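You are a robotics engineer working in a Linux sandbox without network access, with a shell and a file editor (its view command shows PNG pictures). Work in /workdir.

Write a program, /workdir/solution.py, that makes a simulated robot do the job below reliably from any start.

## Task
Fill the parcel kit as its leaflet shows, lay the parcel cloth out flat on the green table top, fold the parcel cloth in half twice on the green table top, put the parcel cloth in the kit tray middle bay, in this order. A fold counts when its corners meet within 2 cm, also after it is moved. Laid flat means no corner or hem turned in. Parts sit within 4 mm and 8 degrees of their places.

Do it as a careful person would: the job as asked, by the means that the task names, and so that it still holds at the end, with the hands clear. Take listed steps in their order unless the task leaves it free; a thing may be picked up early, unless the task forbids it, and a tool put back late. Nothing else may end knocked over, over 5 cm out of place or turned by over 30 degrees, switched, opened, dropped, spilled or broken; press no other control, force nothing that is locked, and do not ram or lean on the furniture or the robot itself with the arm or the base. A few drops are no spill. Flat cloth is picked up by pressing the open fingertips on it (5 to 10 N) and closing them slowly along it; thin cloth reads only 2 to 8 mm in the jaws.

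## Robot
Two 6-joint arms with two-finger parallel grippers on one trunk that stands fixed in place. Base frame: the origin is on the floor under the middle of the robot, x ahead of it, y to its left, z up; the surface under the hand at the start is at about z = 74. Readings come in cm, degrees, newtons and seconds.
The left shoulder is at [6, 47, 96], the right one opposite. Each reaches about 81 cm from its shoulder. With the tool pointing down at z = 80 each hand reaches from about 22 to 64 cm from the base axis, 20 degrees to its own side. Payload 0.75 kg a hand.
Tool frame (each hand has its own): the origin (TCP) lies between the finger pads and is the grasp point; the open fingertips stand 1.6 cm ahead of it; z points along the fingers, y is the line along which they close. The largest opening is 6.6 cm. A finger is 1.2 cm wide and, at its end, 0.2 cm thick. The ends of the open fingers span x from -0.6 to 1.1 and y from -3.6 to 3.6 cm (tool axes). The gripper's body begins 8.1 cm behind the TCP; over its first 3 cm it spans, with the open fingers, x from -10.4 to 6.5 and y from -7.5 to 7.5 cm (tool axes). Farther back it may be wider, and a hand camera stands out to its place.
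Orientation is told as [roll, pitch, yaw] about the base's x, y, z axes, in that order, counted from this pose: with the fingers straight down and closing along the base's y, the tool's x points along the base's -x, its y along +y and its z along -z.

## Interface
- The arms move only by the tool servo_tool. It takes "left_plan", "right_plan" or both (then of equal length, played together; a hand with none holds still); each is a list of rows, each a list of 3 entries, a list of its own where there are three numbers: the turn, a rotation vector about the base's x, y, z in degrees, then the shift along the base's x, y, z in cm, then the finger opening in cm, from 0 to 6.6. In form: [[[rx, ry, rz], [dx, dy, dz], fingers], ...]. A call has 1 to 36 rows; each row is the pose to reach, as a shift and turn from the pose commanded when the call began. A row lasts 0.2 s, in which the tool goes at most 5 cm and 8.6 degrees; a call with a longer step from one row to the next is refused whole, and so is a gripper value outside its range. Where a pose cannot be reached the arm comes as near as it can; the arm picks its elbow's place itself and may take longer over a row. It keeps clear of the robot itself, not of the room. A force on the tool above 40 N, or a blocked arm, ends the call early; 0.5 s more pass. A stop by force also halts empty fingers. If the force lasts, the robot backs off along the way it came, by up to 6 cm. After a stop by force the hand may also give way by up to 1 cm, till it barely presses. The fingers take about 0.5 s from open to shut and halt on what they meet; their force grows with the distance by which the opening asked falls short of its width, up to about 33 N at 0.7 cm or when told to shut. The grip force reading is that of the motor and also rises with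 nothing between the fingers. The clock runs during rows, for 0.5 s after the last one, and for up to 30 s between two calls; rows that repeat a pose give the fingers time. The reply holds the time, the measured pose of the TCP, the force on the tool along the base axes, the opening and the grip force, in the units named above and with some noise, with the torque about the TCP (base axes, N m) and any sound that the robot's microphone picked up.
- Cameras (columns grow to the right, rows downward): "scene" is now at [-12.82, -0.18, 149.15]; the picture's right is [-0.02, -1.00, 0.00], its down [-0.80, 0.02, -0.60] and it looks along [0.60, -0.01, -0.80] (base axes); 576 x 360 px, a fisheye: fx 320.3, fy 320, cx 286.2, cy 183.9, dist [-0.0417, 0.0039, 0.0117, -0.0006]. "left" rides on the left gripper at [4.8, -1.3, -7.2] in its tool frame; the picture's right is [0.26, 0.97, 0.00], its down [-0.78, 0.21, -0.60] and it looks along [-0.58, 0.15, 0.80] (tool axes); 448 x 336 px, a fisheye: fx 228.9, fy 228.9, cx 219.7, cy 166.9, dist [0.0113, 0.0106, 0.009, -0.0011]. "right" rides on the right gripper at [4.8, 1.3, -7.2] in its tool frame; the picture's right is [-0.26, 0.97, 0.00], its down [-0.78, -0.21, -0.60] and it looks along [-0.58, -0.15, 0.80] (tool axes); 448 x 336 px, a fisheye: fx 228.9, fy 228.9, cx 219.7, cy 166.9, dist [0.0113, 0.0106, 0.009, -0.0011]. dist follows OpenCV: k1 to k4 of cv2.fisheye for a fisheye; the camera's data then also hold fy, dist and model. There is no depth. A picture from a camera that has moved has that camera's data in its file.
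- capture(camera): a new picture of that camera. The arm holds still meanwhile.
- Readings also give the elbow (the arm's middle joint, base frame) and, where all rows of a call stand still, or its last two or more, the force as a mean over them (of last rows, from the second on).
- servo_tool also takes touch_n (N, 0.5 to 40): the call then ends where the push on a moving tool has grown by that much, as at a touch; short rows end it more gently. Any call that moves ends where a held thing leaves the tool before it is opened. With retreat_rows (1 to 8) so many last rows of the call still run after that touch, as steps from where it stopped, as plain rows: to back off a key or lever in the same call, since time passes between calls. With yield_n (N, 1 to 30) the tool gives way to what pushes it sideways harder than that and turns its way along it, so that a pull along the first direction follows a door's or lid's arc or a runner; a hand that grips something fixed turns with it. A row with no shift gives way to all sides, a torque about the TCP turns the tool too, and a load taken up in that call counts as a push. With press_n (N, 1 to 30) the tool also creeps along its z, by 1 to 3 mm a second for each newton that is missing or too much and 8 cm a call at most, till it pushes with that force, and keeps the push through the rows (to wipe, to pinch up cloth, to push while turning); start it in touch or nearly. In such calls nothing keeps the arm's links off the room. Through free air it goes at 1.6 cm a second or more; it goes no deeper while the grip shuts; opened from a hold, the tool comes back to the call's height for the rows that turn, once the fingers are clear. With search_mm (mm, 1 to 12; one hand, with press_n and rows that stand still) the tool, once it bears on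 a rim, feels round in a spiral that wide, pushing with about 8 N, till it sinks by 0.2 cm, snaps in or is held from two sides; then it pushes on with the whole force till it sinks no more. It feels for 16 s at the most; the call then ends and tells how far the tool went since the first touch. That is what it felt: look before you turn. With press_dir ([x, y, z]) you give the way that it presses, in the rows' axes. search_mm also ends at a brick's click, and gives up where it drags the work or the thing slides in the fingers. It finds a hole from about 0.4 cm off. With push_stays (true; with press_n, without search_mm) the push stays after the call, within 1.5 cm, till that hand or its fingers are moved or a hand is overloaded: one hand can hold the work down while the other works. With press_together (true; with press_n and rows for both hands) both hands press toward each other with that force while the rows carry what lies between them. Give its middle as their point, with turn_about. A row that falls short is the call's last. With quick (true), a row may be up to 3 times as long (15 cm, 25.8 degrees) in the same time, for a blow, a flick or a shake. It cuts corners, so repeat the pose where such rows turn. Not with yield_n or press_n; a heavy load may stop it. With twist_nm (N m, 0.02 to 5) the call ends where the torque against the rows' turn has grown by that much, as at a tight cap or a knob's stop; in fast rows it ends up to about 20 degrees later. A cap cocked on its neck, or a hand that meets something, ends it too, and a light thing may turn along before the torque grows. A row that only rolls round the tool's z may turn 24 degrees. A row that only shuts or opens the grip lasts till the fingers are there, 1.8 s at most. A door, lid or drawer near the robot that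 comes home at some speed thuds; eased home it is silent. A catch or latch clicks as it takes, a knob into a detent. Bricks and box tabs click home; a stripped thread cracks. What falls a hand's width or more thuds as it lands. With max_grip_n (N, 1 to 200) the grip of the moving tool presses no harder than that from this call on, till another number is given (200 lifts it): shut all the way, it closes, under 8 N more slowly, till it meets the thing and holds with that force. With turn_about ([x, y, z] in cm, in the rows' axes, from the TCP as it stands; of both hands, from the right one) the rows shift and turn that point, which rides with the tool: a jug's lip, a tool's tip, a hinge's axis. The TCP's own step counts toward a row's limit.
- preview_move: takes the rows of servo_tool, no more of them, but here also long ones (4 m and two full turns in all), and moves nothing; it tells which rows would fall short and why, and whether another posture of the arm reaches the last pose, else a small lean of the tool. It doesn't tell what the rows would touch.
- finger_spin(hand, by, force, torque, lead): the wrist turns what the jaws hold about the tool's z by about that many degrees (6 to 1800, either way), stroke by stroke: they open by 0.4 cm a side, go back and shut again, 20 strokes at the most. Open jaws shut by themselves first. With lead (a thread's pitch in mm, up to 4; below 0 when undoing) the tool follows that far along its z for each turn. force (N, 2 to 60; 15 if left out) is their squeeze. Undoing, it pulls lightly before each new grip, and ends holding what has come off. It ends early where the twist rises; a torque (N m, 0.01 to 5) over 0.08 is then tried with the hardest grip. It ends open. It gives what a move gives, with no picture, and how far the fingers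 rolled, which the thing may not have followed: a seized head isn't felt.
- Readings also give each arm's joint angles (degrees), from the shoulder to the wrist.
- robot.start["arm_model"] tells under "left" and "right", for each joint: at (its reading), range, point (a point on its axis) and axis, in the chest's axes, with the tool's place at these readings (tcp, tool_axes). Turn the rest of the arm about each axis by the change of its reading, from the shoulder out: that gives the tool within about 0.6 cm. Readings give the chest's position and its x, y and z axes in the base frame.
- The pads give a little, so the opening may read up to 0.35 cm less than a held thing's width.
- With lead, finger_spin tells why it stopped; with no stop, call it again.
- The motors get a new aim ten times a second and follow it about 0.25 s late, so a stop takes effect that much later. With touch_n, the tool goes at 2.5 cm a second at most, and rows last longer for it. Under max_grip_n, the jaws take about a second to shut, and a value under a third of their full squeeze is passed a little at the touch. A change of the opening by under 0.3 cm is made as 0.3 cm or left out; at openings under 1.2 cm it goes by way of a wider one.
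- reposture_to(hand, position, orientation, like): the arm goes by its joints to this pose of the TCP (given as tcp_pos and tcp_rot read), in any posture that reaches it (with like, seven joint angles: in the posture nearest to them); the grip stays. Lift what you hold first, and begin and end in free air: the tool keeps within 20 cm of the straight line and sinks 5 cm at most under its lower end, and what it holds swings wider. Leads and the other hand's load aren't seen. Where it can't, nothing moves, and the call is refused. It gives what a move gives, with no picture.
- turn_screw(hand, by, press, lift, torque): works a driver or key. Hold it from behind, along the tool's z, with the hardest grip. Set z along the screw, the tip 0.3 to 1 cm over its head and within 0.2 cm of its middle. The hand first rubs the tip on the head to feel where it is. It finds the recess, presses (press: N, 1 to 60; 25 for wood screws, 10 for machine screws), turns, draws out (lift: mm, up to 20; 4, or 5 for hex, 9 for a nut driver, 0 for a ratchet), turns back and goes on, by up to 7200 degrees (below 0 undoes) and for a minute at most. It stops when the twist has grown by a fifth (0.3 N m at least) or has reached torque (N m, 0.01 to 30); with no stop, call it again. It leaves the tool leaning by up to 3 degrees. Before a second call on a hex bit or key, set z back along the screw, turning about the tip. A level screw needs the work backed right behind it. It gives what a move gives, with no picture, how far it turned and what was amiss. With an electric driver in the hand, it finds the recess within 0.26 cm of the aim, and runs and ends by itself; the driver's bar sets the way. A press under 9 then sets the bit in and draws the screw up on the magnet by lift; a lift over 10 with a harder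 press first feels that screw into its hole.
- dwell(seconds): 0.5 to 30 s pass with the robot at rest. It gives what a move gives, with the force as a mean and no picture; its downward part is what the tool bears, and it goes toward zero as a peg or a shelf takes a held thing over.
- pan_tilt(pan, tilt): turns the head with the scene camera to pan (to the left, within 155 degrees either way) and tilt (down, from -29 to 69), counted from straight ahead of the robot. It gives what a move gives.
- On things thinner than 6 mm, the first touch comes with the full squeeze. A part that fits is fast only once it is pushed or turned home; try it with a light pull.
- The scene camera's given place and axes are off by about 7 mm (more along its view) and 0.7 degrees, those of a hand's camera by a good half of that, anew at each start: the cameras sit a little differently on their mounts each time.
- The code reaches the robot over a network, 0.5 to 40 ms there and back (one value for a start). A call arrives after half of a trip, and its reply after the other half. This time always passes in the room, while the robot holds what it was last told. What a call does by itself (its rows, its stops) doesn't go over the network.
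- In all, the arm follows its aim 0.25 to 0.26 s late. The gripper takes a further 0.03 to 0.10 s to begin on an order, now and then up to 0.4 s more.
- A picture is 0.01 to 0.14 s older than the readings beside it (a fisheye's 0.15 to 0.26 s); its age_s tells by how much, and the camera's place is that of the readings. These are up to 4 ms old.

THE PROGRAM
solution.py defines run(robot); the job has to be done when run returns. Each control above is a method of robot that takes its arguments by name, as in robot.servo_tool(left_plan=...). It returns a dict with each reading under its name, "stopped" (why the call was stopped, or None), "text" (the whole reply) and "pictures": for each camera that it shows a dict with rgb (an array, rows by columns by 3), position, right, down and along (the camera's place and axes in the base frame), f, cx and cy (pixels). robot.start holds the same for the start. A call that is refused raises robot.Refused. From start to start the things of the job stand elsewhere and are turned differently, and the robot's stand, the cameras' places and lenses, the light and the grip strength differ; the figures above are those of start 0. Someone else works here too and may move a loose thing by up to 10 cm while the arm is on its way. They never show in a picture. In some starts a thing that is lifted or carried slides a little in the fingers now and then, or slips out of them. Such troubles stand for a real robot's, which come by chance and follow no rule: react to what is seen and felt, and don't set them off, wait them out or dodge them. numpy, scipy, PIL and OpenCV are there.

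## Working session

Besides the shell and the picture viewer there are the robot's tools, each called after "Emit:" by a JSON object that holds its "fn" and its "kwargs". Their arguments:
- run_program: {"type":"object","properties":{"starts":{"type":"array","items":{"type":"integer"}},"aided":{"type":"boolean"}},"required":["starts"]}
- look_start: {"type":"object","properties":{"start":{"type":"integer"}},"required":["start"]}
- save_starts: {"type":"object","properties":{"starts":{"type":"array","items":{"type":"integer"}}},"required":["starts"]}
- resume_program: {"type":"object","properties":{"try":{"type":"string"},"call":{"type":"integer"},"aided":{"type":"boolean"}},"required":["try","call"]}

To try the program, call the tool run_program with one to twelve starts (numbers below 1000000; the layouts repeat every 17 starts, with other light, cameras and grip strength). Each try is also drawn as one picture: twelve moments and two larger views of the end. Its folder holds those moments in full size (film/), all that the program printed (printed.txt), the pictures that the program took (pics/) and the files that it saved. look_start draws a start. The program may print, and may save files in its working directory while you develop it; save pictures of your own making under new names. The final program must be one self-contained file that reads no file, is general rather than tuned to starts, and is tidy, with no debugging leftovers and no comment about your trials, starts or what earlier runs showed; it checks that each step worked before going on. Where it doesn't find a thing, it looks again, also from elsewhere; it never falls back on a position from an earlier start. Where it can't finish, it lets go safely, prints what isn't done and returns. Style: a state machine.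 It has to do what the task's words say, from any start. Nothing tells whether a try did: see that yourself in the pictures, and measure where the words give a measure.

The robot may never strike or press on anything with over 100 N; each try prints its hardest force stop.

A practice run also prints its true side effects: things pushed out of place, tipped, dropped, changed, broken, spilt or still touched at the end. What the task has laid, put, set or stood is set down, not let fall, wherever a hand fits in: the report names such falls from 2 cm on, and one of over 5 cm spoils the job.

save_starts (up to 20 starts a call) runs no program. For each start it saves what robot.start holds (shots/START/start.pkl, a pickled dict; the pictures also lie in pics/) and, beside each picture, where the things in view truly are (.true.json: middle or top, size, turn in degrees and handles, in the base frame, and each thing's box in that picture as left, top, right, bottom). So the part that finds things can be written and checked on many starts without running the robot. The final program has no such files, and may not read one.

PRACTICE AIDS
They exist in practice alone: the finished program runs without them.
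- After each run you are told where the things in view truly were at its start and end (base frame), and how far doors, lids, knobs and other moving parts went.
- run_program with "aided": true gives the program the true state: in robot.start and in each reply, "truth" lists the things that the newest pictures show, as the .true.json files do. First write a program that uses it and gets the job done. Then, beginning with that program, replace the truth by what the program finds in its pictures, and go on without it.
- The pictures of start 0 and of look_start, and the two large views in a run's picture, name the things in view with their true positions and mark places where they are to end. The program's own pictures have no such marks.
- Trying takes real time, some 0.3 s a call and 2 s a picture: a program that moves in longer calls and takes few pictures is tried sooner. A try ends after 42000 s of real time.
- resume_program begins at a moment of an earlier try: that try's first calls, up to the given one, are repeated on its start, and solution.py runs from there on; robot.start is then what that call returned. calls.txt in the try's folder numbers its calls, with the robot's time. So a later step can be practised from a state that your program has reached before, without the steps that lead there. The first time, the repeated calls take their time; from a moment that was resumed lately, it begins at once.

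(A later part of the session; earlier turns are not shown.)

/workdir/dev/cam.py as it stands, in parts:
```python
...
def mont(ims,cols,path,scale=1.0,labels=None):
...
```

```bash
cd /workdir && cat src/e_find.py
```

```text
# ---------------------------------------------------------------- finding things

class Finder:
    """Keeps the places of the things up to date."""

    SIGHTS = ((0, 20, 0, 32), (-85, 10, 0, 27), (-45, 35, 22, 30), (0, -12, 0, 26),
              (45, 35, -22, 30), (90, 10, 0, 27), (140, 5, 0, 28))
    LOOKOUTS = ((26, 0), (26, 22), (26, -22), (48, -14), (48, 10), (28, 45), (60, -10), (45, 40), (55, -40), (30, -60))

    def __init__(self, rig):
        self.rig = rig
        self.tray, self.black, self.pink, self.leaflet = map(Thing, (TRAY, BLACK, PINK, LEAFLET))
        self.parts = [Thing(shape) for shape in (REEL, REEL, BOTTLE, BOTTLE, CANDLE, CANDLE, WAX, WAX, SEAL)]
        self.cloth = Thing(None)
        rig.things = [self.tray, self.black, self.pink, self.leaflet, self.cloth] + self.parts
        self.scene = self.trace = self.hint = None
        self.front = 22.0
        self.low, self.high = np.array([18.5, -80.0]), np.array([75.0, 66.0])

    def loose(self, things):
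        return [t for t in things if not t.placed and all(t is not arm.load for arm in self.rig.arms)]

    def lose(self, thing):
        self.trace, thing.T = thing.middle, None

    def overview(self):
        """Looks over the table with the head's camera and notes what has been moved."""
        self.scene = self.rig.picture()
        score, T = LEAFLET.search([self.scene])
        if self.leaflet.T is None or (score > 0.27 and norm(pos(T) - pos(self.leaflet.T)) > 1.5):
            self.leaflet.T = T
        self.find_heap()
        for thing in self.loose([self.tray, self.black, self.pink]):
            self.follow(thing, self.scene)
            if self.tray.T is None:
                raise Retry("the kit tray is not in sight")
        return self.scene

    def follow(self, slab, scene):
        fit = self.find_slab(slab, scene, 12)
        if fit and (slab.T is None or norm((pos(fit.T) - pos(slab.T))[:2]) > 1.5):
            self.lay(slab, fit.T)

    def find_heap(self):
        chart = Chart((18, -55), (74, 42), 0.5)
        values, seen = chart.draw(self.scene, self.scene.share("cloth", "white", "tinted"), TABLE + 1)
        local = apply(inv(self.leaflet.T), on_table(chart.xy))
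        seen &= (local[..., 0] < -1) | (local[..., 1] < -LEAFLET.WIDTH / 2 - 1.5)
        mask = largest(cv2.morphologyEx(np.uint8(seen & (values > 0.4)), cv2.MORPH_OPEN, np.ones((5, 5))), 5)
        if mask.sum() * chart.step ** 2 > 120:
            self.cloth.shape, self.cloth.T = Heap(chart, mask), np.eye(4)

    def find_top(self, views):
        """Notes how far the green top reaches."""
        chart = Chart((17.9, -85), (80, 75), 0.33)
        drawn = [chart.draw(view, view.share("table"), TABLE) for view in views]
        green, seen = sum(values * seen for values, seen in drawn), sum(seen for _, seen in drawn)
        rows, columns = (np.flatnonzero(green.sum(axis) > 0.25 * seen.sum(axis) + 10) for axis in (1, 0))
        if len(rows) and len(columns):
            first, last = chart.place([(rows[0], columns[0]), (rows[-1], columns[-1])])
            self.front = first[0]
            self.low, self.high = np.maximum(self.low, first - 1.5), np.minimum(self.high, last + 1.5)
        log('front', self.front, self.low, self.high)  # DBG

    # ------------------------------------------------------------ the tray and the blocks

    def lay(self, thing, T):
        """Notes the level place of the tray or a block; what sits in it goes along."""
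        top = thing.shape.top + 0.4 * (thing is not self.tray and TRAY.beside(self.tray.T, pos(T)) < 0)
        before, thing.T = thing.T, pose([*pos(T)[:2], top], turn(2, heading(T[:, 0])))
        if thing is self.tray and before is not None:
            for other in self.rig.things:
                if other.placed:
                    other.T = thing.T @ inv(before) @ other.T

    def find_slab(self, thing, view, radius, slack=(0.7, 0.7, 3, 1.5, 1.5, 0.7), reaches=(5, 3, 2, 2), least=None):
        """The best fit near the last known place, or anywhere if there is none."""
        shape, T = thing.shape, thing.T
        if T is None:
            starts = shape.search([view], self.low, self.high, shape.top, np.arange(-90, 90, 4))
        else:
            turns = np.arange(-3, 4) * min(1.0 * radius, 6) + heading(T[:, 0])
            starts = [T] + shape.search([view], pos(T) - radius, pos(T) + radius, T[2, 3], turns, 2)
        fit = max((Fit([view], shape, start, slack, reaches) for start in starts), key=lambda f: f.count)
        log('slab', shape.name, fit.count, fit.quality, fit.T)  # DBG
        least = least or (0.5 if view.arm else 0.25 if shape is TRAY or T is None else 0.6)
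        return fit if fit.quality > least and fit.count > 100 * min(least, 0.5) else None

    def find_block(self, block, view, radius=12):
        """Finds a block again, lying level or resting askew on something; tells whether it did."""
        shape, T = block.shape, block.T
        fits = [self.find_slab(block, view, 1, (0.3, 0.3, 2, 0.5, 0.5, 0.1), least=0.3)]
        if not fits[0] or fits[0].quality < 0.5:
            fits.append(self.find_slab(block, view, radius, (0.3, 0.3, 2, 1.5, 1.5, 0.1), least=0.3))
        fit = max(filter(None, fits), key=lambda f: f.quality, default=None)
        if not fit or fit.quality < 0.5:
            turns = np.arange(-30, 31, 5) + heading(T[:, 0])
            starts = [start @ pose(R=turn(1, tilt)) for z in shape.top + np.array([0.3, 1.6, 3.0])
                      for start in shape.search([view], pos(T) - radius, pos(T) + radius, z, turns, 1) for tilt in (-7, 0, 7)]
            askew = max((Fit([view], shape, start, (3, 3, 3, 1.5, 1.5, 0.8), (8, 5, 3, 2)) for start in starts),
                        key=lambda f: f.count)
            log('askew', askew.count, askew.quality, askew.T)  # DBG
            if askew.count > 35 and askew.quality > (fit.quality + 0.15 if fit else 0.38):
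                fit = askew
        if fit:
            self.lay(block, fit.T)
            if fit.T[2, 2] < np.cos(np.radians(2.5)) or fit.T[2, 3] > block.T[2, 3] + 0.7:
                block.T = fit.T
        return bool(fit)

    def calibrate(self):
        """Looks at the tray and the blocks from many sides, and fits the arms' errors to what is seen."""
        rig, calibration = self.rig, self.rig.calibration
        marks = (self.tray, self.black, self.pink)
        if any(thing.T is None for thing in marks):
            raise Retry("a foam block is not in sight")
        calibration.forget()
        views = [self.scene]

        def note(view):
            for thing in marks:
                if not view.arm or (view.sees(apply(thing.T, thing.shape.lines[:, :3])).mean() > 0.4
                                    and norm(pos(thing.T) - view.eye) < 70):
                    fit = self.find_slab(thing, view, 4, (4, 4, 4, 1.5, 1.5, 1.5), (10, 7, 4, 3, 2)) if view.arm \
                        else self.find_slab(thing, view, 2)
                    if fit:
                        calibration.add(view, thing.shape, fit)

        def sight(goals):
            goals = {arm: goal for arm, goal in goals.items() if goal is not None}
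            rig.go_all(goals)
            for arm in goals:
                views.append(rig.picture(arm))
                note(views[-1])
            calibration.solve()
            for thing in marks:
                thing.T = calibration.marks.get(thing.shape, thing.T)

        note(self.scene)
        for k, (yaw, pitch, roll, distance) in enumerate(self.SIGHTS):
            goals = {}
            for arm in rig.arms:
                near = sorted(marks, key=lambda t: norm(pos(t.T) - arm.shoulder))
                target = pos(near[k % 2 if near[0] is not self.tray else 0].T)
                facing = heading(target - arm.shoulder) + arm.sign * yaw
                goals[arm] = rig.viewpoint(arm, target, distance, facing + np.array([0, -15, 15]),
                                           (pitch, pitch - 12, pitch + 12), (arm.sign * roll,))
            sight(goals)
        for arm, thing in ((rig.right, min(marks[1:], key=lambda t: t.T[1, 3])), (rig.left, self.tray)):
            rig.park(rig.other(arm))
            for side in (-20, 20):
                facing = heading(pos(thing.T) - arm.shoulder) + side
                poses = (rig.viewpoint(arm, pos(thing.T), distance, facing + np.array([0, -10, 10]), (pitch,))
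                         for distance in range(28, 65, 4) for pitch in (-20, -32, -44))
                sight({arm: next((T for T in poses if T is not None), None)})
        log('calibration', calibration.errors[:24].reshape(2, 12), calibration.errors[24:], calibration.misfit.round(1))  # DBG
        log('marks', *[t.T for t in marks])  # DBG
        for arm in rig.arms:
            misfits = [m for m, s in zip(calibration.misfit, calibration.sightings) if s[0].arm is arm]
            if len(misfits) < 6 or np.percentile(misfits, 80) > 8:
                raise Retry(f"the {arm.name} camera's sightings do not agree")
        calibration.forget()
        self.find_top(views)
        return views

    # ------------------------------------------------------------ the small parts

    def free(self, spots, gap, ignore=()):
        points = on_table(spots, 1.0)
        free = ((spots > self.low) & (spots < self.high)).all(1)
        for thing in self.loose([self.black, self.pink] + self.parts) + [self.leaflet]:
            if thing.T is not None and thing not in ignore:
                free &= thing.distance(points) > gap
        return free

    def vacant(self, outlines, thing):
        """Which of these outlines lie on the table, clear of everything but the thing itself."""
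        others = [t for t in self.rig.things if t.T is not None and t is not thing]
        room = np.min([t.distance(on_table(outlines, 1.0)) for t in others] + [TRAY.beside(self.tray.T, outlines)], 0)
        return ((room > 1.5) & (outlines[..., 0] > self.front)).all(-1)

    def candidates(self, thing, views, spots, postures):
        spots = spots[self.free(spots, 0.5, [thing])]
        outside = TRAY.beside(self.tray.T, spots) > 0.3
        middle_bay = (np.abs(apply(inv(self.tray.T), on_table(spots))[:, :2]) < (12, 9)).all(1)
        found = [entry for lying in postures for entry in thing.shape.search(views, spots[outside | middle_bay & lying], lying)]
        return sorted(found, key=lambda entry: -entry[0])

    def refine(self, thing, views, T):
        """Fits a part that rests on the table or in the tray."""
        shape = thing.shape
        if shape.sides == 4 and T[2, 2] > 0.9 and thing.T is not None and thing.standing:
            T = pose(pos(T), thing.T[:3, :3])
        if TRAY.beside(self.tray.T, apply(T, shape.length / 2 * Z)) < 0:
            T = shifted(T, 0.4 * Z)
        spin = 5 if T[2, 2] < 0.9 or shape.sides == 4 else 0.01
        middle = apply(T, shape.length / 2 * Z)
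        depth = unit((middle - views[-1].eye) * (1, 1, 0))
        fits = [Fit(views, shape, shifted(T, by * depth), (0.01, 0.01, spin, 0.3, 0.3, 0.01), (6, 4, 2), pose(middle))
                for by in ((0, -0.7, 0.7) if len(views) == 1 else (0,))]
        thing.T = max(fits, key=lambda fit: fit.count + 3 * (fit is fits[0])).T

    def survey(self, views, postures, least):
        """Seeks the parts whose places are not known; tells whether all are known now."""
        spots = mesh(*(np.arange(a, b, 0.45) for a, b in zip(self.low, self.high)))
        missing = [t for t in self.loose(self.parts) if t.T is None]
        found = []
        for thing in {t.shape: t for t in missing}.values():
            found += [(score, T, thing.shape) for score, T in
                      self.candidates(thing, views, spots, postures or (thing.shape is WAX,))]
        log('survey', [(s.name, round(float(score), 2), pos(T)[:2].round(1).tolist()) for score, T, s in found])  # DBG
        self.hint = None
        for score, T, shape in sorted(found, key=lambda entry: -entry[0]):
            thing = next((t for t in missing if t.shape is shape and t.T is None), None)
            middle = apply(T, shape.length / 2 * Z)[:2]
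            if thing and self.free(middle[None], 0.5 if score > 0.42 else 2.0)[0]:
                if score > least:
                    self.refine(thing, [view for view in views if view.arm] or views, T)
                elif score > 0.25 and self.hint is None:
                    self.hint = middle
        return all(t.T is not None for t in missing)

    def look_around(self, views, postures=None, near=None):
        """Looks from more and more places until every loose part is found."""
        rig = self.rig
        lookouts = ([near[:2]] if near is not None else []) + list(self.LOOKOUTS)
        for k in range(len(lookouts) + 2):
            if self.survey(views, postures, 0.42 if k < 3 else 0.32):
                return True
            spot = self.hint if self.hint is not None and k in (0, 2) or not lookouts else lookouts.pop(0)
            if spot is None:
                break
            arm = min(rig.arms, key=lambda a: norm(a.shoulder[:2] - spot))
            goal = rig.viewpoint(arm, on_table(spot), 30)
            if goal is not None:
                rig.park(rig.other(arm))
                rig.go(arm, goal)
                views = views[-19:] + [rig.picture(arm)]
        return self.survey(views, (False, True), 0.36)

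    def track(self, thing, views, fit=True):
        """Finds a loose part again, near its last place or some way off; tells whether it did."""
        shape, lying = thing.shape, not thing.standing
        here = shape.rate(views, thing.T[None])[0]
        found = self.candidates(thing, views, around(thing.middle, 1.2, 0.2), (lying,)) if fit else []
        if not fit and here > 0.3:
            return True
        if not found or found[0][0] < 0.5:
            wide = self.candidates(thing, views, around(thing.middle, 13, 0.35), (False, True))
            found = [entry for entry in wide if entry[0] > max(0.5, here + 0.3)] or found
        log('track', shape.name, here, [(round(float(s), 2), pos(T)[:2].round(1).tolist(), T[2, 2].round()) for s, T in found])  # DBG
        if not found or found[0][0] < 0.25:
            return False
        self.refine(thing, views, found[0][1])
        return True

    def refresh(self, view):
        """Follows the loose parts that this view shows not to be at their places any more."""
        for thing in self.loose(self.parts):
            if thing.T is not None:
                value, weight = thing.shape.score(view, pos(thing.T)[None], thing.T[None, :3, 2])
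                if weight[0] > 0.6 and value[0] < 0.1:
                    self.track(thing, [view], fit=False)


def largest(mask, closing):
    """The largest patch of a mask, without holes."""
    mask = cv2.morphologyEx(np.uint8(mask), cv2.MORPH_CLOSE, np.ones((closing, closing)))
    outlines = cv2.findContours(mask, cv2.RETR_EXTERNAL, cv2.CHAIN_APPROX_NONE)[0]
    filled = np.zeros_like(mask)
    if outlines:
        cv2.drawContours(filled, [max(outlines, key=cv2.contourArea)], 0, 1, -1)
    return filled > 0
```

```bash
cd /workdir && sed -n 300,323p runs/015_start44/log.txt | cut -c1-220; ls runs/015_start44/dbg | awk '$1>="0276" && $1<="0294"' | tr '\n' ' '; echo; awk '/RETRY/{f=1} f' runs/015_start48/log.txt | cut -c1-260 | head -14; ls runs/015_start48/dbg | head -80 | tr '\n' ' '; cat dev/m.py
```

```text
[269 504] set down P(30.00 -4.50 74.00|x 15.0|z 0.000 0.000 1.000) [ 0.02 -0.08  0.03] [-0.1  0.2  4.9] P(29.92 -4.43 80.98|x -104.9|z 0.019 0.013 -1.000)
[271 508] did set down min 36.03
[271 508] STATE take CHECKPOINT 271 23.78 -4.58 507.70
[271 508] plan wax stick P(20.32 -1.67 74.80|x -55.0|z -0.238 0.971 -0.000) inf None (None None)
[271 508] plan parcel seal P(30.00 -4.50 74.00|x 15.0|z 0.000 0.000 1.000) 10.13 right (P(30.05 -4.31 80.90|x -105.0|z 0.000 0.000 -1.000) set down)
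[273 509] track parcel seal 0.69 ((0.69 (30.20 -4.50) 1.00))
[273 509] spot parcel seal P(29.94 -4.67 74.00|x -0.0|z -0.000 0.000 1.000) [-0.06 -0.17  0.  ] mine-true [-0.16  0.23  0.  ] true [30.1, -4.9, 78.2] yaw 5.0 tilt 0 grasp P(30.05 -4.31 80.90|x -105.0|z 0.000 0.000 -1.000
[275 514] grip parcel seal 2.31 2.38 [-1.1  0.3  2.8]
[277 516] inspect parcel seal ((28 0.68 0.82 [-0.13 -0.09 -0.03] [-0.24  0.66  0.  ]) (26 0.63 0.77 [-0.07 -0.06 -0.27] [ 0.29 -0.46 -0.01]))
[277 516]    held False mine-true [-0.04  0.34 -0.07] true [30.1, -4.9, 83.0] yaw 5.0 tilt 0
[277 516] did take min 36.29
[277 516] STATE set down CHECKPOINT 277 23.78 -4.43 515.60
[279 518] inspect parcel seal ((27 0.68 0.82 [-0.12 -0.1  -0.03] [-0.27  0.71  0.  ]) (26 0.67 0.81 [-0.09 -0.09 -0.2 ] [ 0.14 -0.02  0.  ]))
[279 518]    held False mine-true [-0.04  0.38 -0.02] true [30.1, -15.5, 81.4] yaw 5.0 tilt 1
[279 518] ground 0 56
[281 521] set down P(30.00 -15.00 74.00|x 0.0|z 0.000 0.000 1.000) [0.07 0.09 0.06] [-0.8  0.4  6. ] P(29.87 -15.00 80.63|x -105.1|z 0.008 0.011 -1.000)
[283 524] did set down min 36.58
[283 524] STATE take CHECKPOINT 283 23.76 -15.03 524.20
[283 524] plan wax stick P(20.32 -1.67 74.80|x -55.0|z -0.238 0.971 -0.000) inf None (None None)
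[283 524] plan parcel seal P(30.00 -15.00 74.00|x 0.0|z 0.000 0.000 1.000) 16.13 right (P(30.05 -14.81 80.90|x -105.0|z 0.000 0.000 -1.000) set down)
[285 526] track parcel seal 0.64 ((0.68 (30.20 -14.80) 1.00))
[285 526] spot parcel seal P(30.05 -15.02 74.00|x -0.0|z -0.000 0.000 1.000) [ 0.05 -0.02  0.  ] mine-true [-0.05  0.28  0.  ] true [30.1, -15.3, 78.2] yaw 5.0 tilt 0 grasp P(30.05 -14.81 80.90|x -105.0|z 0.000 0.000 -1.
[287 530] grip parcel seal 2.31 2.38 [1.7 1.5 4.5]
[288 532] RETRY a move was stopped: stopped in row 5 (right hand): the held thing left the tool; the commanded pose is now the measured one
0277_inspect.jpg 0279_inspect.jpg 0285_spot.jpg 0292_recover.jpg 
[185 387] RETRY no gum bottle is in sight
[185 387] STATE recover CHECKPOINT 185 23.70 -30.61 386.70
[188 392] slab kit tray 111 0.31 P(38.11 -42.91 76.94|x -0.5|z -0.001 0.006 1.000)
[188 392] survey ((gum bottle 0.35 (47.30 -15.80)) (gum bottle 0.34 (38.40 -11.30)) (gum bottle 0.33 (42.00 -15.80)) (gum bottle 0.32 (41.30 -15.60)) (gum bottle 0.30 (39.30 2.20)) (gum bottle 0.30 (43.20 -12.50)) (gum bottle 0.30 (37.40 -10.90)) (gum bottle 0
[190 397] survey ((gum bottle 0.30 (39.30 2.20)) (gum bottle 0.29 (70.50 57.10)) (gum bottle 0.27 (42.90 -15.80)) (gum bottle 0.27 (42.20 56.40)) (gum bottle 0.27 (36.80 -1.30)) (gum bottle 0.26 (73.80 56.20)) (gum bottle 0.26 (55.00 55.70)) (gum bottle 0.25 (
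[192 400] survey ((gum bottle 0.31 (40.20 -12.20)) (gum bottle 0.30 (39.30 2.20)) (gum bottle 0.29 (70.50 57.10)) (gum bottle 0.28 (39.90 -11.50)) (gum bottle 0.26 (73.80 56.20)) (gum bottle 0.26 (55.00 55.70)) (gum bottle 0.26 (38.10 -10.20)) (gum bottle 0.25
[194 403] survey ((gum bottle 0.31 (40.20 -12.20)) (gum bottle 0.29 (70.50 57.10)) (gum bottle 0.27 (42.20 56.40)) (gum bottle 0.26 (73.80 56.20)) (gum bottle 0.26 (55.00 55.70)) (gum bottle 0.25 (66.30 55.30)) (gum bottle 0.24 (39.00 -11.10)) (gum bottle 0.18
[197 413] survey ((gum bottle 0.34 (73.80 56.20)) (gum bottle 0.31 (40.20 -12.20)) (gum bottle 0.30 (72.00 56.40)) (gum bottle 0.29 (57.60 56.20)) (gum bottle 0.28 (68.30 56.40)) (gum bottle 0.22 (67.20 55.30)) (gum bottle 0.18 (42.90 55.30)) (gum bottle 0.17 
[197 413] did recover min 29.06
[197 413] STATE take CHECKPOINT 197 29.64 -57.90 412.60
[197 413] plan gum bottle P(74.37 55.86 75.60|x -9.7|z -0.997 -0.075 -0.000) 3.84 left (P(69.64 55.50 76.29|x -175.7|z 0.572 0.043 -0.819) set down)
[199 421] track gum bottle -0.01 ((0.19 (66.10 57.70) 0.00))
[199 421] RETRY the gum bottle is not where it was
[199 421] STATE recover CHECKPOINT 199 66.50 -57.89 420.80
0004_scene.jpg 0072_spot.jpg 0076_inspect.jpg 0078_inspect.jpg 0080_pass.jpg 0087_inspect.jpg 0089_host.jpg 0089_inspect.jpg 0095_inspect.jpg 0101_shows.jpg 0104_spot.jpg 0108_inspect.jpg 0110_inspect.jpg 0113_pass.jpg 0119_inspect.jpg 0122_host.jpg 0122_inspect.jpg 0127_inspect.jpg 0133_shows.jpg 0135_spot.jpg 0139_inspect.jpg 0141_host.jpg 0141_inspect.jpg 0149_shows.jpg 0151_spot.jpg 0153_spot.jpg 0157_inspect.jpg 0159_host.jpg 0159_inspect.jpg 0167_shows.jpg 0169_spot.jpg 0173_inspect.jpg 0175_host.jpg 0175_inspect.jpg 0185_shows.jpg 0188_recover.jpg 0199_lost.jpg 0202_recover.jpg 0240_recover.jpg 0278_recover.jpg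 0316_recover.jpg 0354_recover.jpg 0393_v-scene.jpg 0395_v-left.jpg 0396_v-right.jpg 0397_top.jpg 0397_v-scene.jpg 0400_v-left.jpg 0401_v-right.jpg 0423_landing-left.jpg 0424_landing-right.jpg 0425_landing-scene.jpg 0433_v-left.jpg 0434_v-right.jpg 0435_top.jpg 0435_v-scene.jpg 0437_v-left.jpg 0438_v-right.jpg 0447_landing-left.jpg 0448_landing-right.jpg 0449_landing-scene.jpg 0457_v-left.jpg 0458_v-right.jpg 0459_top.jpg 0459_v-scene.jpg 0461_v-left.jpg 0462_v-right.jpg 0471_landing-left.jpg 0472_landing-right.jpg 0473_landing-scene.jpg 0480_v-left.jpg 0481_v-right.jpg 0482_top.jpg 0482_v-scene.jpg 0484_v-left.jpg 0485_v-right.jpg 0501_v-scene.jpg 0503_v-left.jpg 0504_v-right.jpg 0505_top.jpg # usage: m.py run cols scale pattern...   montage of dbg pictures
import sys,glob; sys.path.insert(0,'/workdir/dev')
from cam import *
run,cols,scale=sys.argv[1],int(sys.argv[2]),float(sys.argv[3])
fs=[f for p in sys.argv[4:] for f in sorted(glob.glob(f'/workdir/runs/{run}/{p}' if '/' in p else f'/workdir/runs/{run}/dbg/*{p}*'))]
mont([np.array(Image.open(f).convert('RGB')) for f in fs],cols,'/workdir/pics/a.png',scale,[f.split('/')[-3][-8:]+' '+f.split('/')[-1] for f in fs]);print(len(fs))
```

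```bash
cd /workdir && cat src/d_rig.py
```

```text
# ---------------------------------------------------------------- the robot in its room

class Thing:
    """Something on the table or in a hand; T is None while its place is not known."""

    def __init__(self, shape, T=None):
        self.shape, self.T, self.placed = shape, T, False
        self.handled = 0

    def distance(self, points):
        return self.shape.distance(apply(inv(self.T), points))

    @property
    def middle(self):
        return apply(self.T, self.shape.length / 2 * Z) if isinstance(self.shape, Part) else pos(self.T)

    @property
    def top(self):
        return TABLE + (27 if self.shape is LEAFLET else 10)

    @property
    def standing(self):
        return self.T[2, 2] > 0.9


class Rig:
    """Moves the arms clear of what is known to stand about, and takes pictures."""

    def __init__(self, robot):
        self.robot = robot
        self.arms = self.left, self.right = [Arm(name, robot.start) for name in ("left", "right")]
        self.things = []
        self.calibration = self.reference = None

    def other(self, arm):
        return self.left if arm is self.right else self.right

    def call(self, name, **arguments):
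        try:
            reply = getattr(self.robot, name)(**arguments)
        except self.robot.Refused as refusal:
            raise Retry(f"{name} was refused: {refusal}")
        dbg.STATE['n'] += 1; dbg.STATE['t'] = reply.get('time', dbg.STATE['t']); dbg.STATE['truth'] = reply.get('truth') or dbg.STATE.get('truth')  # DBG
        if name == 'servo_tool' and reply['text'].split('time:')[0].strip(): log('TEXT', reply.get('stopped'), reply['text'].split('time:')[0][:300])  # DBG
        if "left_tcp_pos" in reply:
            for arm in self.arms:
                arm.read(reply)
                if reply.get("stopped"):
                    arm.resync()
        return reply

    # ------------------------------------------------------------ moving

    def follow(self, paths, free=True, openings=None, cloth=None, **options):
        """Plays joint paths together, the fingers going evenly to any openings; free: nothing is to be touched.

        With cloth ("held" or "pressed") the move goes on after a finger has lost touch with it.
        """
        count = max(len(path) for path in paths.values()) + 1
        grips = {arm: np.full(count, arm.grip) for arm in paths}
        for arm, opening in (openings or {}).items():
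            arm.grip = opening
            grips[arm] = np.interp(np.arange(count), (-1, count - 2), (arm.width, opening)).clip(0, OPEN)
        paths = {arm: np.vstack([path] + [path[-1]] * (count - len(path))) for arm, path in paths.items()}
        plans = {arm: arm.commands(path) for arm, path in paths.items()}
        starts, done = {arm: arm.joints for arm in paths}, 0
        while done < count:
            rows = {arm: self.rows(arm, poses[done:done + 36], grips[arm][done:]) for arm, poses in plans.items()}
            length = min(len(r) for r in rows.values())
            reply = self.call("servo_tool", **{arm.name + "_plan": r[:length] for arm, r in rows.items()}, **options)
            slip = cloth and re.search(r"row (\d+).*left the tool", reply["stopped"] or "")
            if slip:
                for arm in paths if cloth == "pressed" else ():
                    arm.command = arm.fk(arm.q)
                done += max(1, min(int(slip[1]), length - 1))
                continue
            if reply["stopped"]:
                return reply["stopped"]
            for arm, r in rows.items():
                spin, shift, _ = r[length - 1]
                arm.command = pose(pos(arm.command) + shift, rot(spin) @ arm.command[:3, :3])
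            done += length
            if any(norm(pos(arm.command) - pos(arm.fk(arm.q))) > 5 for arm in paths):
                for arm in paths:
                    arm.resync()
                return "the arm fell short"
        for arm, path in paths.items():
            if free:
                arm.learn(path[-1] - (path[-4] if count > 3 else starts[arm]))
        return None

    @staticmethod
    def rows(arm, poses, grips):
        """Servo rows to as many of these poses as one call can take."""
        rows, last = [], np.zeros(6)
        for T, grip in zip(poses, grips):
            row = np.r_[rotvec(T[:3, :3] @ arm.command[:3, :3].T), pos(T) - pos(arm.command)]
            excess = max(norm(row[:3] - last[:3]) / 8.4, norm(row[3:] - last[3:]) / 4.9)
            if excess > 1 and rows:
                break
            last = row / max(excess, 1)
            rows.append([last[:3].tolist(), last[3:].tolist(), float(grip)])
        return rows

    def must(self, paths, **options):
        stopped = self.follow(paths, **options)
        if stopped:
            raise Retry(f"a move was stopped: {stopped}")

    def slide(self, arm, *poses, step=3.0, **options):
        """Moves the tool straight through these poses."""
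        self.must({arm: self.way(arm, poses, step)}, **options)

    @staticmethod
    def way(arm, poses, step):
        path = np.vstack([arm.line(A, B, step) for A, B in zip([arm.tcp, *poses], poses)])
        if np.abs(np.diff(np.vstack([arm.joints, path]), axis=0)).max() > 40:
            raise Retry(f"the {arm.name} arm cannot go that way")
        return path

    def glide(self, stops, step=2.0, **options):
        """Moves the tools in step with each other, each straight through its list of poses."""
        stops = {arm: [arm.tcp, *poses] for arm, poses in stops.items()}
        legs = {arm: [(A, pos(B) - pos(A), rotvec(B[:3, :3] @ A[:3, :3].T)) for A, B in zip(poses, poses[1:])]
                for arm, poses in stops.items()}
        rows = np.max([[max(norm(shift) / step, norm(spin) / 6, 1e-3) for _, shift, spin in own]
                       for own in legs.values()], 0)
        ends = np.r_[0, np.cumsum(rows)]
        moments = np.interp(eased(ends[-1]) * ends[-1], ends, np.arange(len(ends)))
        paths = {}
        for arm, own in legs.items():
            index = np.minimum(moments.astype(int), len(own) - 1)
            poses = [pose(pos(own[k][0]) + s * own[k][1], rot(s * own[k][2]) @ own[k][0][:3, :3])
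                     for k, s in zip(index, moments - index)]
            paths[arm] = arm.ik(np.array(poses))[0]
            if np.abs(np.diff(np.vstack([arm.joints, paths[arm]]), axis=0)).max() > 40:
                raise Retry(f"the {arm.name} arm cannot go that way")
        self.must(paths, **options)

    def settle(self, arm, T, point=(0, 0, 0), within=0.06):
        """Corrects the last bit, until this point of the tool is over its place at T."""
        for _ in range(4):
            miss = apply(arm.tcp, point) - apply(T, point)
            log('settle', miss) if VERBOSE else 0  # DBG
            if norm(miss * (1, 1, 0.3)) < within:
                return
            self.must({arm: arm.ik(T)[0][None]})

    def fingers(self, openings, force=200, step=OPEN):
        """Opens or shuts the fingers by so many cm a row; tells whether nothing stopped them."""
        for attempt in range(3):
            count = int(np.ceil(max(abs(opening - arm.width) for arm, opening in openings.items()) / step))
            plans = {}
            for arm, opening in openings.items():
                arm.grip = float(np.clip(opening, 0, OPEN))
                widths = np.r_[np.linspace(min(arm.width, OPEN), arm.grip, count + 1)[1:], arm.grip].clip(0)
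                plans[arm.name + "_plan"] = [[[0, 0, 0], [0, 0, 0], width] for width in widths.tolist()]
            if not self.call("servo_tool", max_grip_n=force, **plans)["stopped"]:
                return attempt == 0
        raise Retry("the fingers keep being stopped")

    # ------------------------------------------------------------ keeping clear

    def clearance(self, arm, poses, opening=None, ignore=(), alone=False, loaded=False):
        """For each tool pose, the arm's least distance from the things, the stand and the other arm."""
        centres, radii = arm.balls(poses, max(arm.width, arm.grip) if opening is None else opening)
        allowance = 2.0 * (radii == 0)
        if loaded and arm.load:
            skin = arm.load.shape.skin
            centres = np.concatenate([centres, apply(poses @ arm.held, skin)], -2)
            radii, allowance = (np.r_[values, np.zeros(len(skin))] for values in (radii, allowance))
        above = (centres[..., 2] - radii - TABLE + allowance).min(-1)
        gaps = box_distance(centres - np.mean(STAND, 0), (STAND[1] - STAND[0]) / 2)
        carried = [a.load for a in self.arms]
        for thing in self.things:
            if thing.T is not None and thing not in ignore and thing not in carried:
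                near = centres[..., 2] - radii < thing.top + 4
                gaps[near] = np.minimum(gaps[near], thing.distance(centres[near]))
        least = np.minimum((gaps - radii).min(-1), above)
        other = self.other(arm)
        if not alone and norm(pos(other.tcp) - pos(other.park)) > 8:
            least = np.minimum(least, apart((centres, radii), other.balls(other.tcp, other.width)))
        return least

    def effort(self, arm, poses, starts, opening, ignore):
        """What it costs to bring the tool from starts to poses; infinite where it cannot."""
        (q, margin), (q_start, margin_start) = arm.ik(poses), arm.ik(starts)
        margin = np.minimum(margin, margin_start)
        able = (margin > 1) & (np.abs(q - q_start).max(-1) < 60)
        gaps = np.full(len(poses), np.inf)
        for share in (0,) if starts is poses else (0, 0.25, 1):
            if able.any():
                ways = shifted(poses[able], share * (pos(starts) - pos(poses))[able])
                gaps[able] = np.minimum(gaps[able], self.clearance(arm, ways, opening, ignore, alone=True))
                able &= gaps > 0.05
        return np.where(able, 1.2 * np.maximum(0, 1.8 - gaps) ** 2 + np.maximum(0, 1 - margin / 10)
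                        + np.abs(q[:, 5] - arm.joints[5]) / 250, np.inf)

    def route(self, arm, goal, ignore=()):
        """A joint path to the goal that keeps clear of everything."""
        here, end = arm.tcp, arm.ik(goal)[0]
        ends = self.clearance(arm, np.array([here, goal]), ignore=ignore, loaded=True)

        def ways():
            yield arm.sweep(arm.joints, end)
            middles = [None] + [arm.ik(pose(arm.shoulder + turn(2, yaw) @ (out, 0, up), tool(yaw)))[0]
                                for out, up in ((28, 8), (22, 14)) for yaw in
                                heading(pos(np.array([here, goal])) - arm.shoulder)]
            for middle, height in itertools.product(middles, (89, 94, 99, 104, 110)):
                A, B = (shifted(T, max(0, height - T[2, 3]) * Z) for T in (here, goal))
                stops, margins = arm.ik(np.array([A, B]))
                if margins.min() > -2:
                    stops = stops if middle is None else [stops[0], middle, stops[1]]
                    yield np.vstack([arm.line(here, A)] * int(A[2, 3] > here[2, 3])
                                    + [arm.sweep(a, b) for a, b in zip(stops, stops[1:])]
                                    + [arm.line(B, goal)] * int(B[2, 3] > goal[2, 3]))

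        best = (-np.inf, None)
        for path in ways():
            fine = np.vstack([path, (path + np.vstack([arm.joints, path[:-1]])) / 2])
            poses = arm.fk(fine)
            wanted = np.minimum(3.0, np.min([gap + 0.12 * norm(pos(poses) - pos(T))
                                             for gap, T in zip(ends, (here, goal))], 0))
            spare = (self.clearance(arm, poses, ignore=ignore, loaded=True) - wanted).min()
            if spare > -0.3:
                return path
            best = max(best, (spare, path), key=lambda entry: entry[0])
        log('route: tight', best[0], ends, here, goal)  # DBG
        if best[0] < -1.5:
            raise Retry(f"no free way for the {arm.name} arm")
        return best[1]

    def go(self, arm, goal, ignore=()):
        self.must({arm: self.route(arm, goal, ignore)})

    def go_all(self, goals):
        """Moves the arms to their goals, together where their ways keep apart."""
        if len(goals) == 2:
            try:
                paths = {arm: self.route(arm, goal) for arm, goal in goals.items()}
            except Retry:
                paths = None
            if paths:
                rows = np.arange(max(map(len, paths.values())))
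                balls = [arm.balls(arm.fk(path[np.minimum(rows, len(path) - 1)]), OPEN) for arm, path in paths.items()]
                if apart(*balls).min() > 3:
                    return self.must(paths)
        for arm in sorted(goals, key=lambda a: -self.clearance(a, goals[a][None])[0]):
            self.go(arm, goals[arm])

    def rise(self, arm):
        """Lifts the tool out from among the things."""
        T = arm.tcp
        if T[2, 3] < 88:
            way = unit(Z - T[:3, 2]) * (90 - T[2, 3])
            self.follow({arm: self.way(arm, [shifted(T, way)], 2.0)})

    def park(self, *arms):
        self.go_all({arm: arm.park for arm in arms if norm(pos(arm.tcp) - pos(arm.park)) > 3})

    # ------------------------------------------------------------ looking

    def picture(self, arm=None):
        """A view from this arm's camera, or from the head."""
        name = arm.name if arm else "scene"
        picture = self.call("capture", camera=name)["pictures"][name]
        if arm:
            view = View(picture, arm.tcp @ arm.mount, self.reference)
            view.arm, view.q = arm, arm.q
            view.hide_fingers(arm.tcp, arm.width)
            if arm.width > OPEN - 0.2:
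                arm.sight = copy.copy(view)
                view.hidden = view.hidden.copy()
        else:
            self.calibration = self.calibration or Calibration(self.arms, camera_pose(picture))
            view = View(picture, self.calibration.scene, self.reference)
            self.reference = view.reference
        for seen in self.arms:
            if seen is not arm:
                centres, radii = seen.balls(seen.tcp, seen.width)
                view.hide_balls(centres, np.maximum(radii, 0.5))
        return view

    def viewpoint(self, arm, target, distance, yaws=range(-165, 181, 15), pitches=(15, 0, 30, -15, -30, -45),
                  rolls=(0,), points=None):
        """A tool pose from which the camera has the target, and most of the points, in the free part of its picture."""
        angles = mesh(yaws, pitches, rolls)
        R = tool(*angles.T)
        poses = pose(target - R @ (distance * unit(np.array([-0.25, 0, 1])) + pos(arm.mount)), R)
        q, margin = arm.ik(poses)
        cost = (np.abs(q - arm.joints).max(1) / 90 + np.abs(angles[:, 1] - pitches[0]) / 30
                + 100 * (margin < 3) + 100 * (self.clearance(arm, poses, loaded=True) < 3))
        for k in np.flatnonzero(cost < 100) if points is not None else ():
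            arm.sight.frame = poses[k] @ arm.mount
            cost[k] += 20 * (1 - arm.sight.sees(points).mean())
        return poses[cost.argmin()] if cost.min() < 100 else None


def apart(one, two):
    """The least gap between two sets of balls."""
    (a, ra), (b, rb) = one, two
    square = (a * a).sum(-1)[..., None] + (b * b).sum(-1)[..., None, :] - 2 * a @ np.swapaxes(b, -1, -2)
    return (np.sqrt(np.maximum(square, 0)) - ra[:, None] - rb).min((-1, -2))
```

```bash
cd /workdir && grep -n "wax" runs/015_start44/log.txt | cut -c1-200 | head -24; grep -n "gum" runs/015_start48/log.txt | cut -c1-200 | head -14; python3 dev/m.py 015_start44 2 0.6 0004_scene 0292_recover ../../015_start48/dbg/0004_scene.jpg 2>&1 | tail -1; python3 - <<'E'
import sys; sys.path.insert(0,'/workdir/dev')
from cam import *
fs=['runs/015_start44/dbg/0004_scene.jpg','runs/015_start44/dbg/0292_recover.jpg','runs/015_start48/dbg/0004_scene.jpg','runs/015_start48/dbg/0188_recover.jpg']
mont([np.array(Image.open(f).convert('RGB')) for f in fs],2,'/workdir/pics/a.png',0.7,fs)
E
```

```text
43:[35 66] survey ((thread reel 0.91 (32.40 11.20)) (thread reel 0.89 (38.70 11.20)) (thread reel 0.33 (32.40 8.50)) (thread reel 0.33 (32.90 13.90)) (gum bottle 0.69 (22.10 -8.60)) (gum bottle 0.59 (
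50:[35 66] wax stick P(25.74 -1.51 74.80|x 60.7|z 0.044 0.999 0.000) mine-true [-0.36  0.08  0.  ] true [26.3, 2.9, 74.8] yaw -93.0 tilt 90
51:[35 66] wax stick P(20.32 -1.67 74.80|x -55.0|z -0.238 0.971 -0.000) mine-true [-7.05 -0.2   0.  ] true [26.3, 2.9, 74.8] yaw -93.0 tilt 90
254:[228 418] plan wax stick P(20.32 -1.67 74.80|x -55.0|z -0.238 0.971 -0.000) inf None (None None)
255:[228 418] plan wax stick P(25.74 -1.51 74.80|x 60.7|z 0.044 0.999 0.000) 2.13 left (P(26.40 5.50 76.47|x 95.8|z -0.195 -0.566 -0.801) set down)
256:[231 431] track wax stick 0.84 ((0.84 (26.10 -1.70) 0.00))
257:[231 431] spot wax stick P(25.92 -1.41 74.80|x -33.4|z 0.043 0.999 -0.000) [ 0.19  0.1  -0.  ] mine-true [-0.18  0.18  0.  ] true [26.3, 2.9, 74.8] yaw -93.0 tilt 90 grasp P(26.40 5.50 76.47|x 95.
258:[233 436] grip wax stick 1.69 1.60 [-1.7  2.7  3.4]
259:[235 438] inspect wax stick ((40 0.56 0.74 [-0.05  0.06 -0.04] [-2.04  0.78  1.33]) (56 0.70 0.87 [-0.21  0.14  0.16] [-5.15  0.28  3.5 ]))
263:[238 446] inspect wax stick ((41 0.72 0.89 [ 0.    0.01 -0.01] [-3.01  1.32  2.39]) (45 0.78 0.95 [-0.17  0.07  0.22] [-3.92  0.64  3.27]))
269:[242 453] plan wax stick P(30.00 0.00 74.00|x -105.0|z 0.000 0.000 1.000) 0.01 right (P(30.05 0.19 81.80|x -105.0|z 0.000 0.000 -1.000) seat)
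270:[245 464] track wax stick 0.84 ((0.84 (30.00 0.00) 1.00))
271:[245 464] spot wax stick P(29.90 0.05 74.00|x -105.4|z -0.000 -0.000 1.000) [-0.1   0.05 -0.  ] mine-true [-0.2   0.15 -0.  ] true [30.1, -0.1, 78.5] yaw -106.0 tilt 180 grasp P(30.05 0.19 81.80|x
272:[247 469] grip wax stick 1.54 1.60 [-2.7 -6.4  2. ]
273:[249 470] inspect wax stick ((36 0.55 0.71 [ 0.18 -0.04  0.01] [-0.33  0.55 -0.15]) (43 0.64 0.82 [ 0.16 -0.04  0.1 ] [-0.23  0.16 -0.28]))
277:[251 477] inspect wax stick ((40 0.65 0.79 [ 0.19 -0.01  0.02] [-0.3  -0.04  0.61]) (43 0.69 0.84 [ 0.18 -0.02  0.07] [-0.36  0.08  0.15]))
284:[259 488] shows wax stick 0.74 0.68
285:[259 488] seated wax stick mine-true [-0.2   0.13  0.  ] true [28.6, -50.4, 78.9] yaw -180.0 tilt 180
288:[259 488] plan wax stick P(20.32 -1.67 74.80|x -55.0|z -0.238 0.971 -0.000) inf None (None None)
303:[271 508] plan wax stick P(20.32 -1.67 74.80|x -55.0|z -0.238 0.971 -0.000) inf None (None None)
318:[283 524] plan wax stick P(20.32 -1.67 74.80|x -55.0|z -0.238 0.971 -0.000) inf None (None None)
329:[292 540] plan wax stick P(20.32 -1.67 74.80|x -55.0|z -0.238 0.971 -0.000) inf None (None None)
344:[304 560] plan wax stick P(20.32 -1.67 74.80|x -55.0|z -0.238 0.971 -0.000) inf None (None None)
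359:[316 576] plan wax stick P(20.32 -1.67 74.80|x -55.0|z -0.238 0.971 -0.000) inf None (None None)
42:[35 69] survey ((thread reel 0.92 (35.20 3.10)) (thread reel 0.92 (50.10 6.70)) (thread reel 0.35 (35.20 0.40)) (thread reel 0.31 (35.20 5.80)) (gum bottle 0.74 (49.60 -21.70)) (gum bottle 0.25 (39
43:[39 88] survey ((gum bottle 0.27 (39.70 -11.80)) (gum bottle 0.17 (30.30 12.50)) (gum bottle 0.16 (42.00 -15.80)))
44:[41 90] survey ((gum bottle 0.29 (39.70 -11.80)) (gum bottle 0.18 (30.30 12.50)))
45:[43 93] survey ((gum bottle 0.29 (39.70 -11.80)) (gum bottle 0.17 (30.30 12.50)))
46:[46 102] survey ((gum bottle 0.29 (39.70 -11.80)) (gum bottle 0.16 (30.30 12.50)))
47:[49 110] survey ((gum bottle 0.29 (39.70 -11.80)) (gum bottle 0.16 (30.30 12.50)))
48:[51 113] survey ((gum bottle 0.27 (39.70 -11.80)) (gum bottle 0.16 (30.30 12.50)))
49:[54 124] survey ((gum bottle 0.27 (40.20 -11.80)) (gum bottle 0.16 (30.30 12.50)))
50:[56 129] survey ((gum bottle 0.27 (40.20 -11.80)) (gum bottle 0.16 (30.30 12.50)))
51:[60 141] survey ((gum bottle 0.27 (39.70 -11.80)))
52:[64 152] survey ((gum bottle 0.29 (39.70 -11.80)))
53:[67 160] survey ((gum bottle 0.29 (39.70 -11.80)))
54:[69 165] survey ((gum bottle 0.32 (48.00 -21.10)) (gum bottle 0.30 (39.70 -11.80)))
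57:[69 165] gum bottle P(49.67 -21.53 74.01|x 0.0|z -0.000 -0.000 1.000) mine-true [-0.33 -0.03  0.06] true [50.0, -21.5, 77.9] yaw 114.0 tilt 0
2
```

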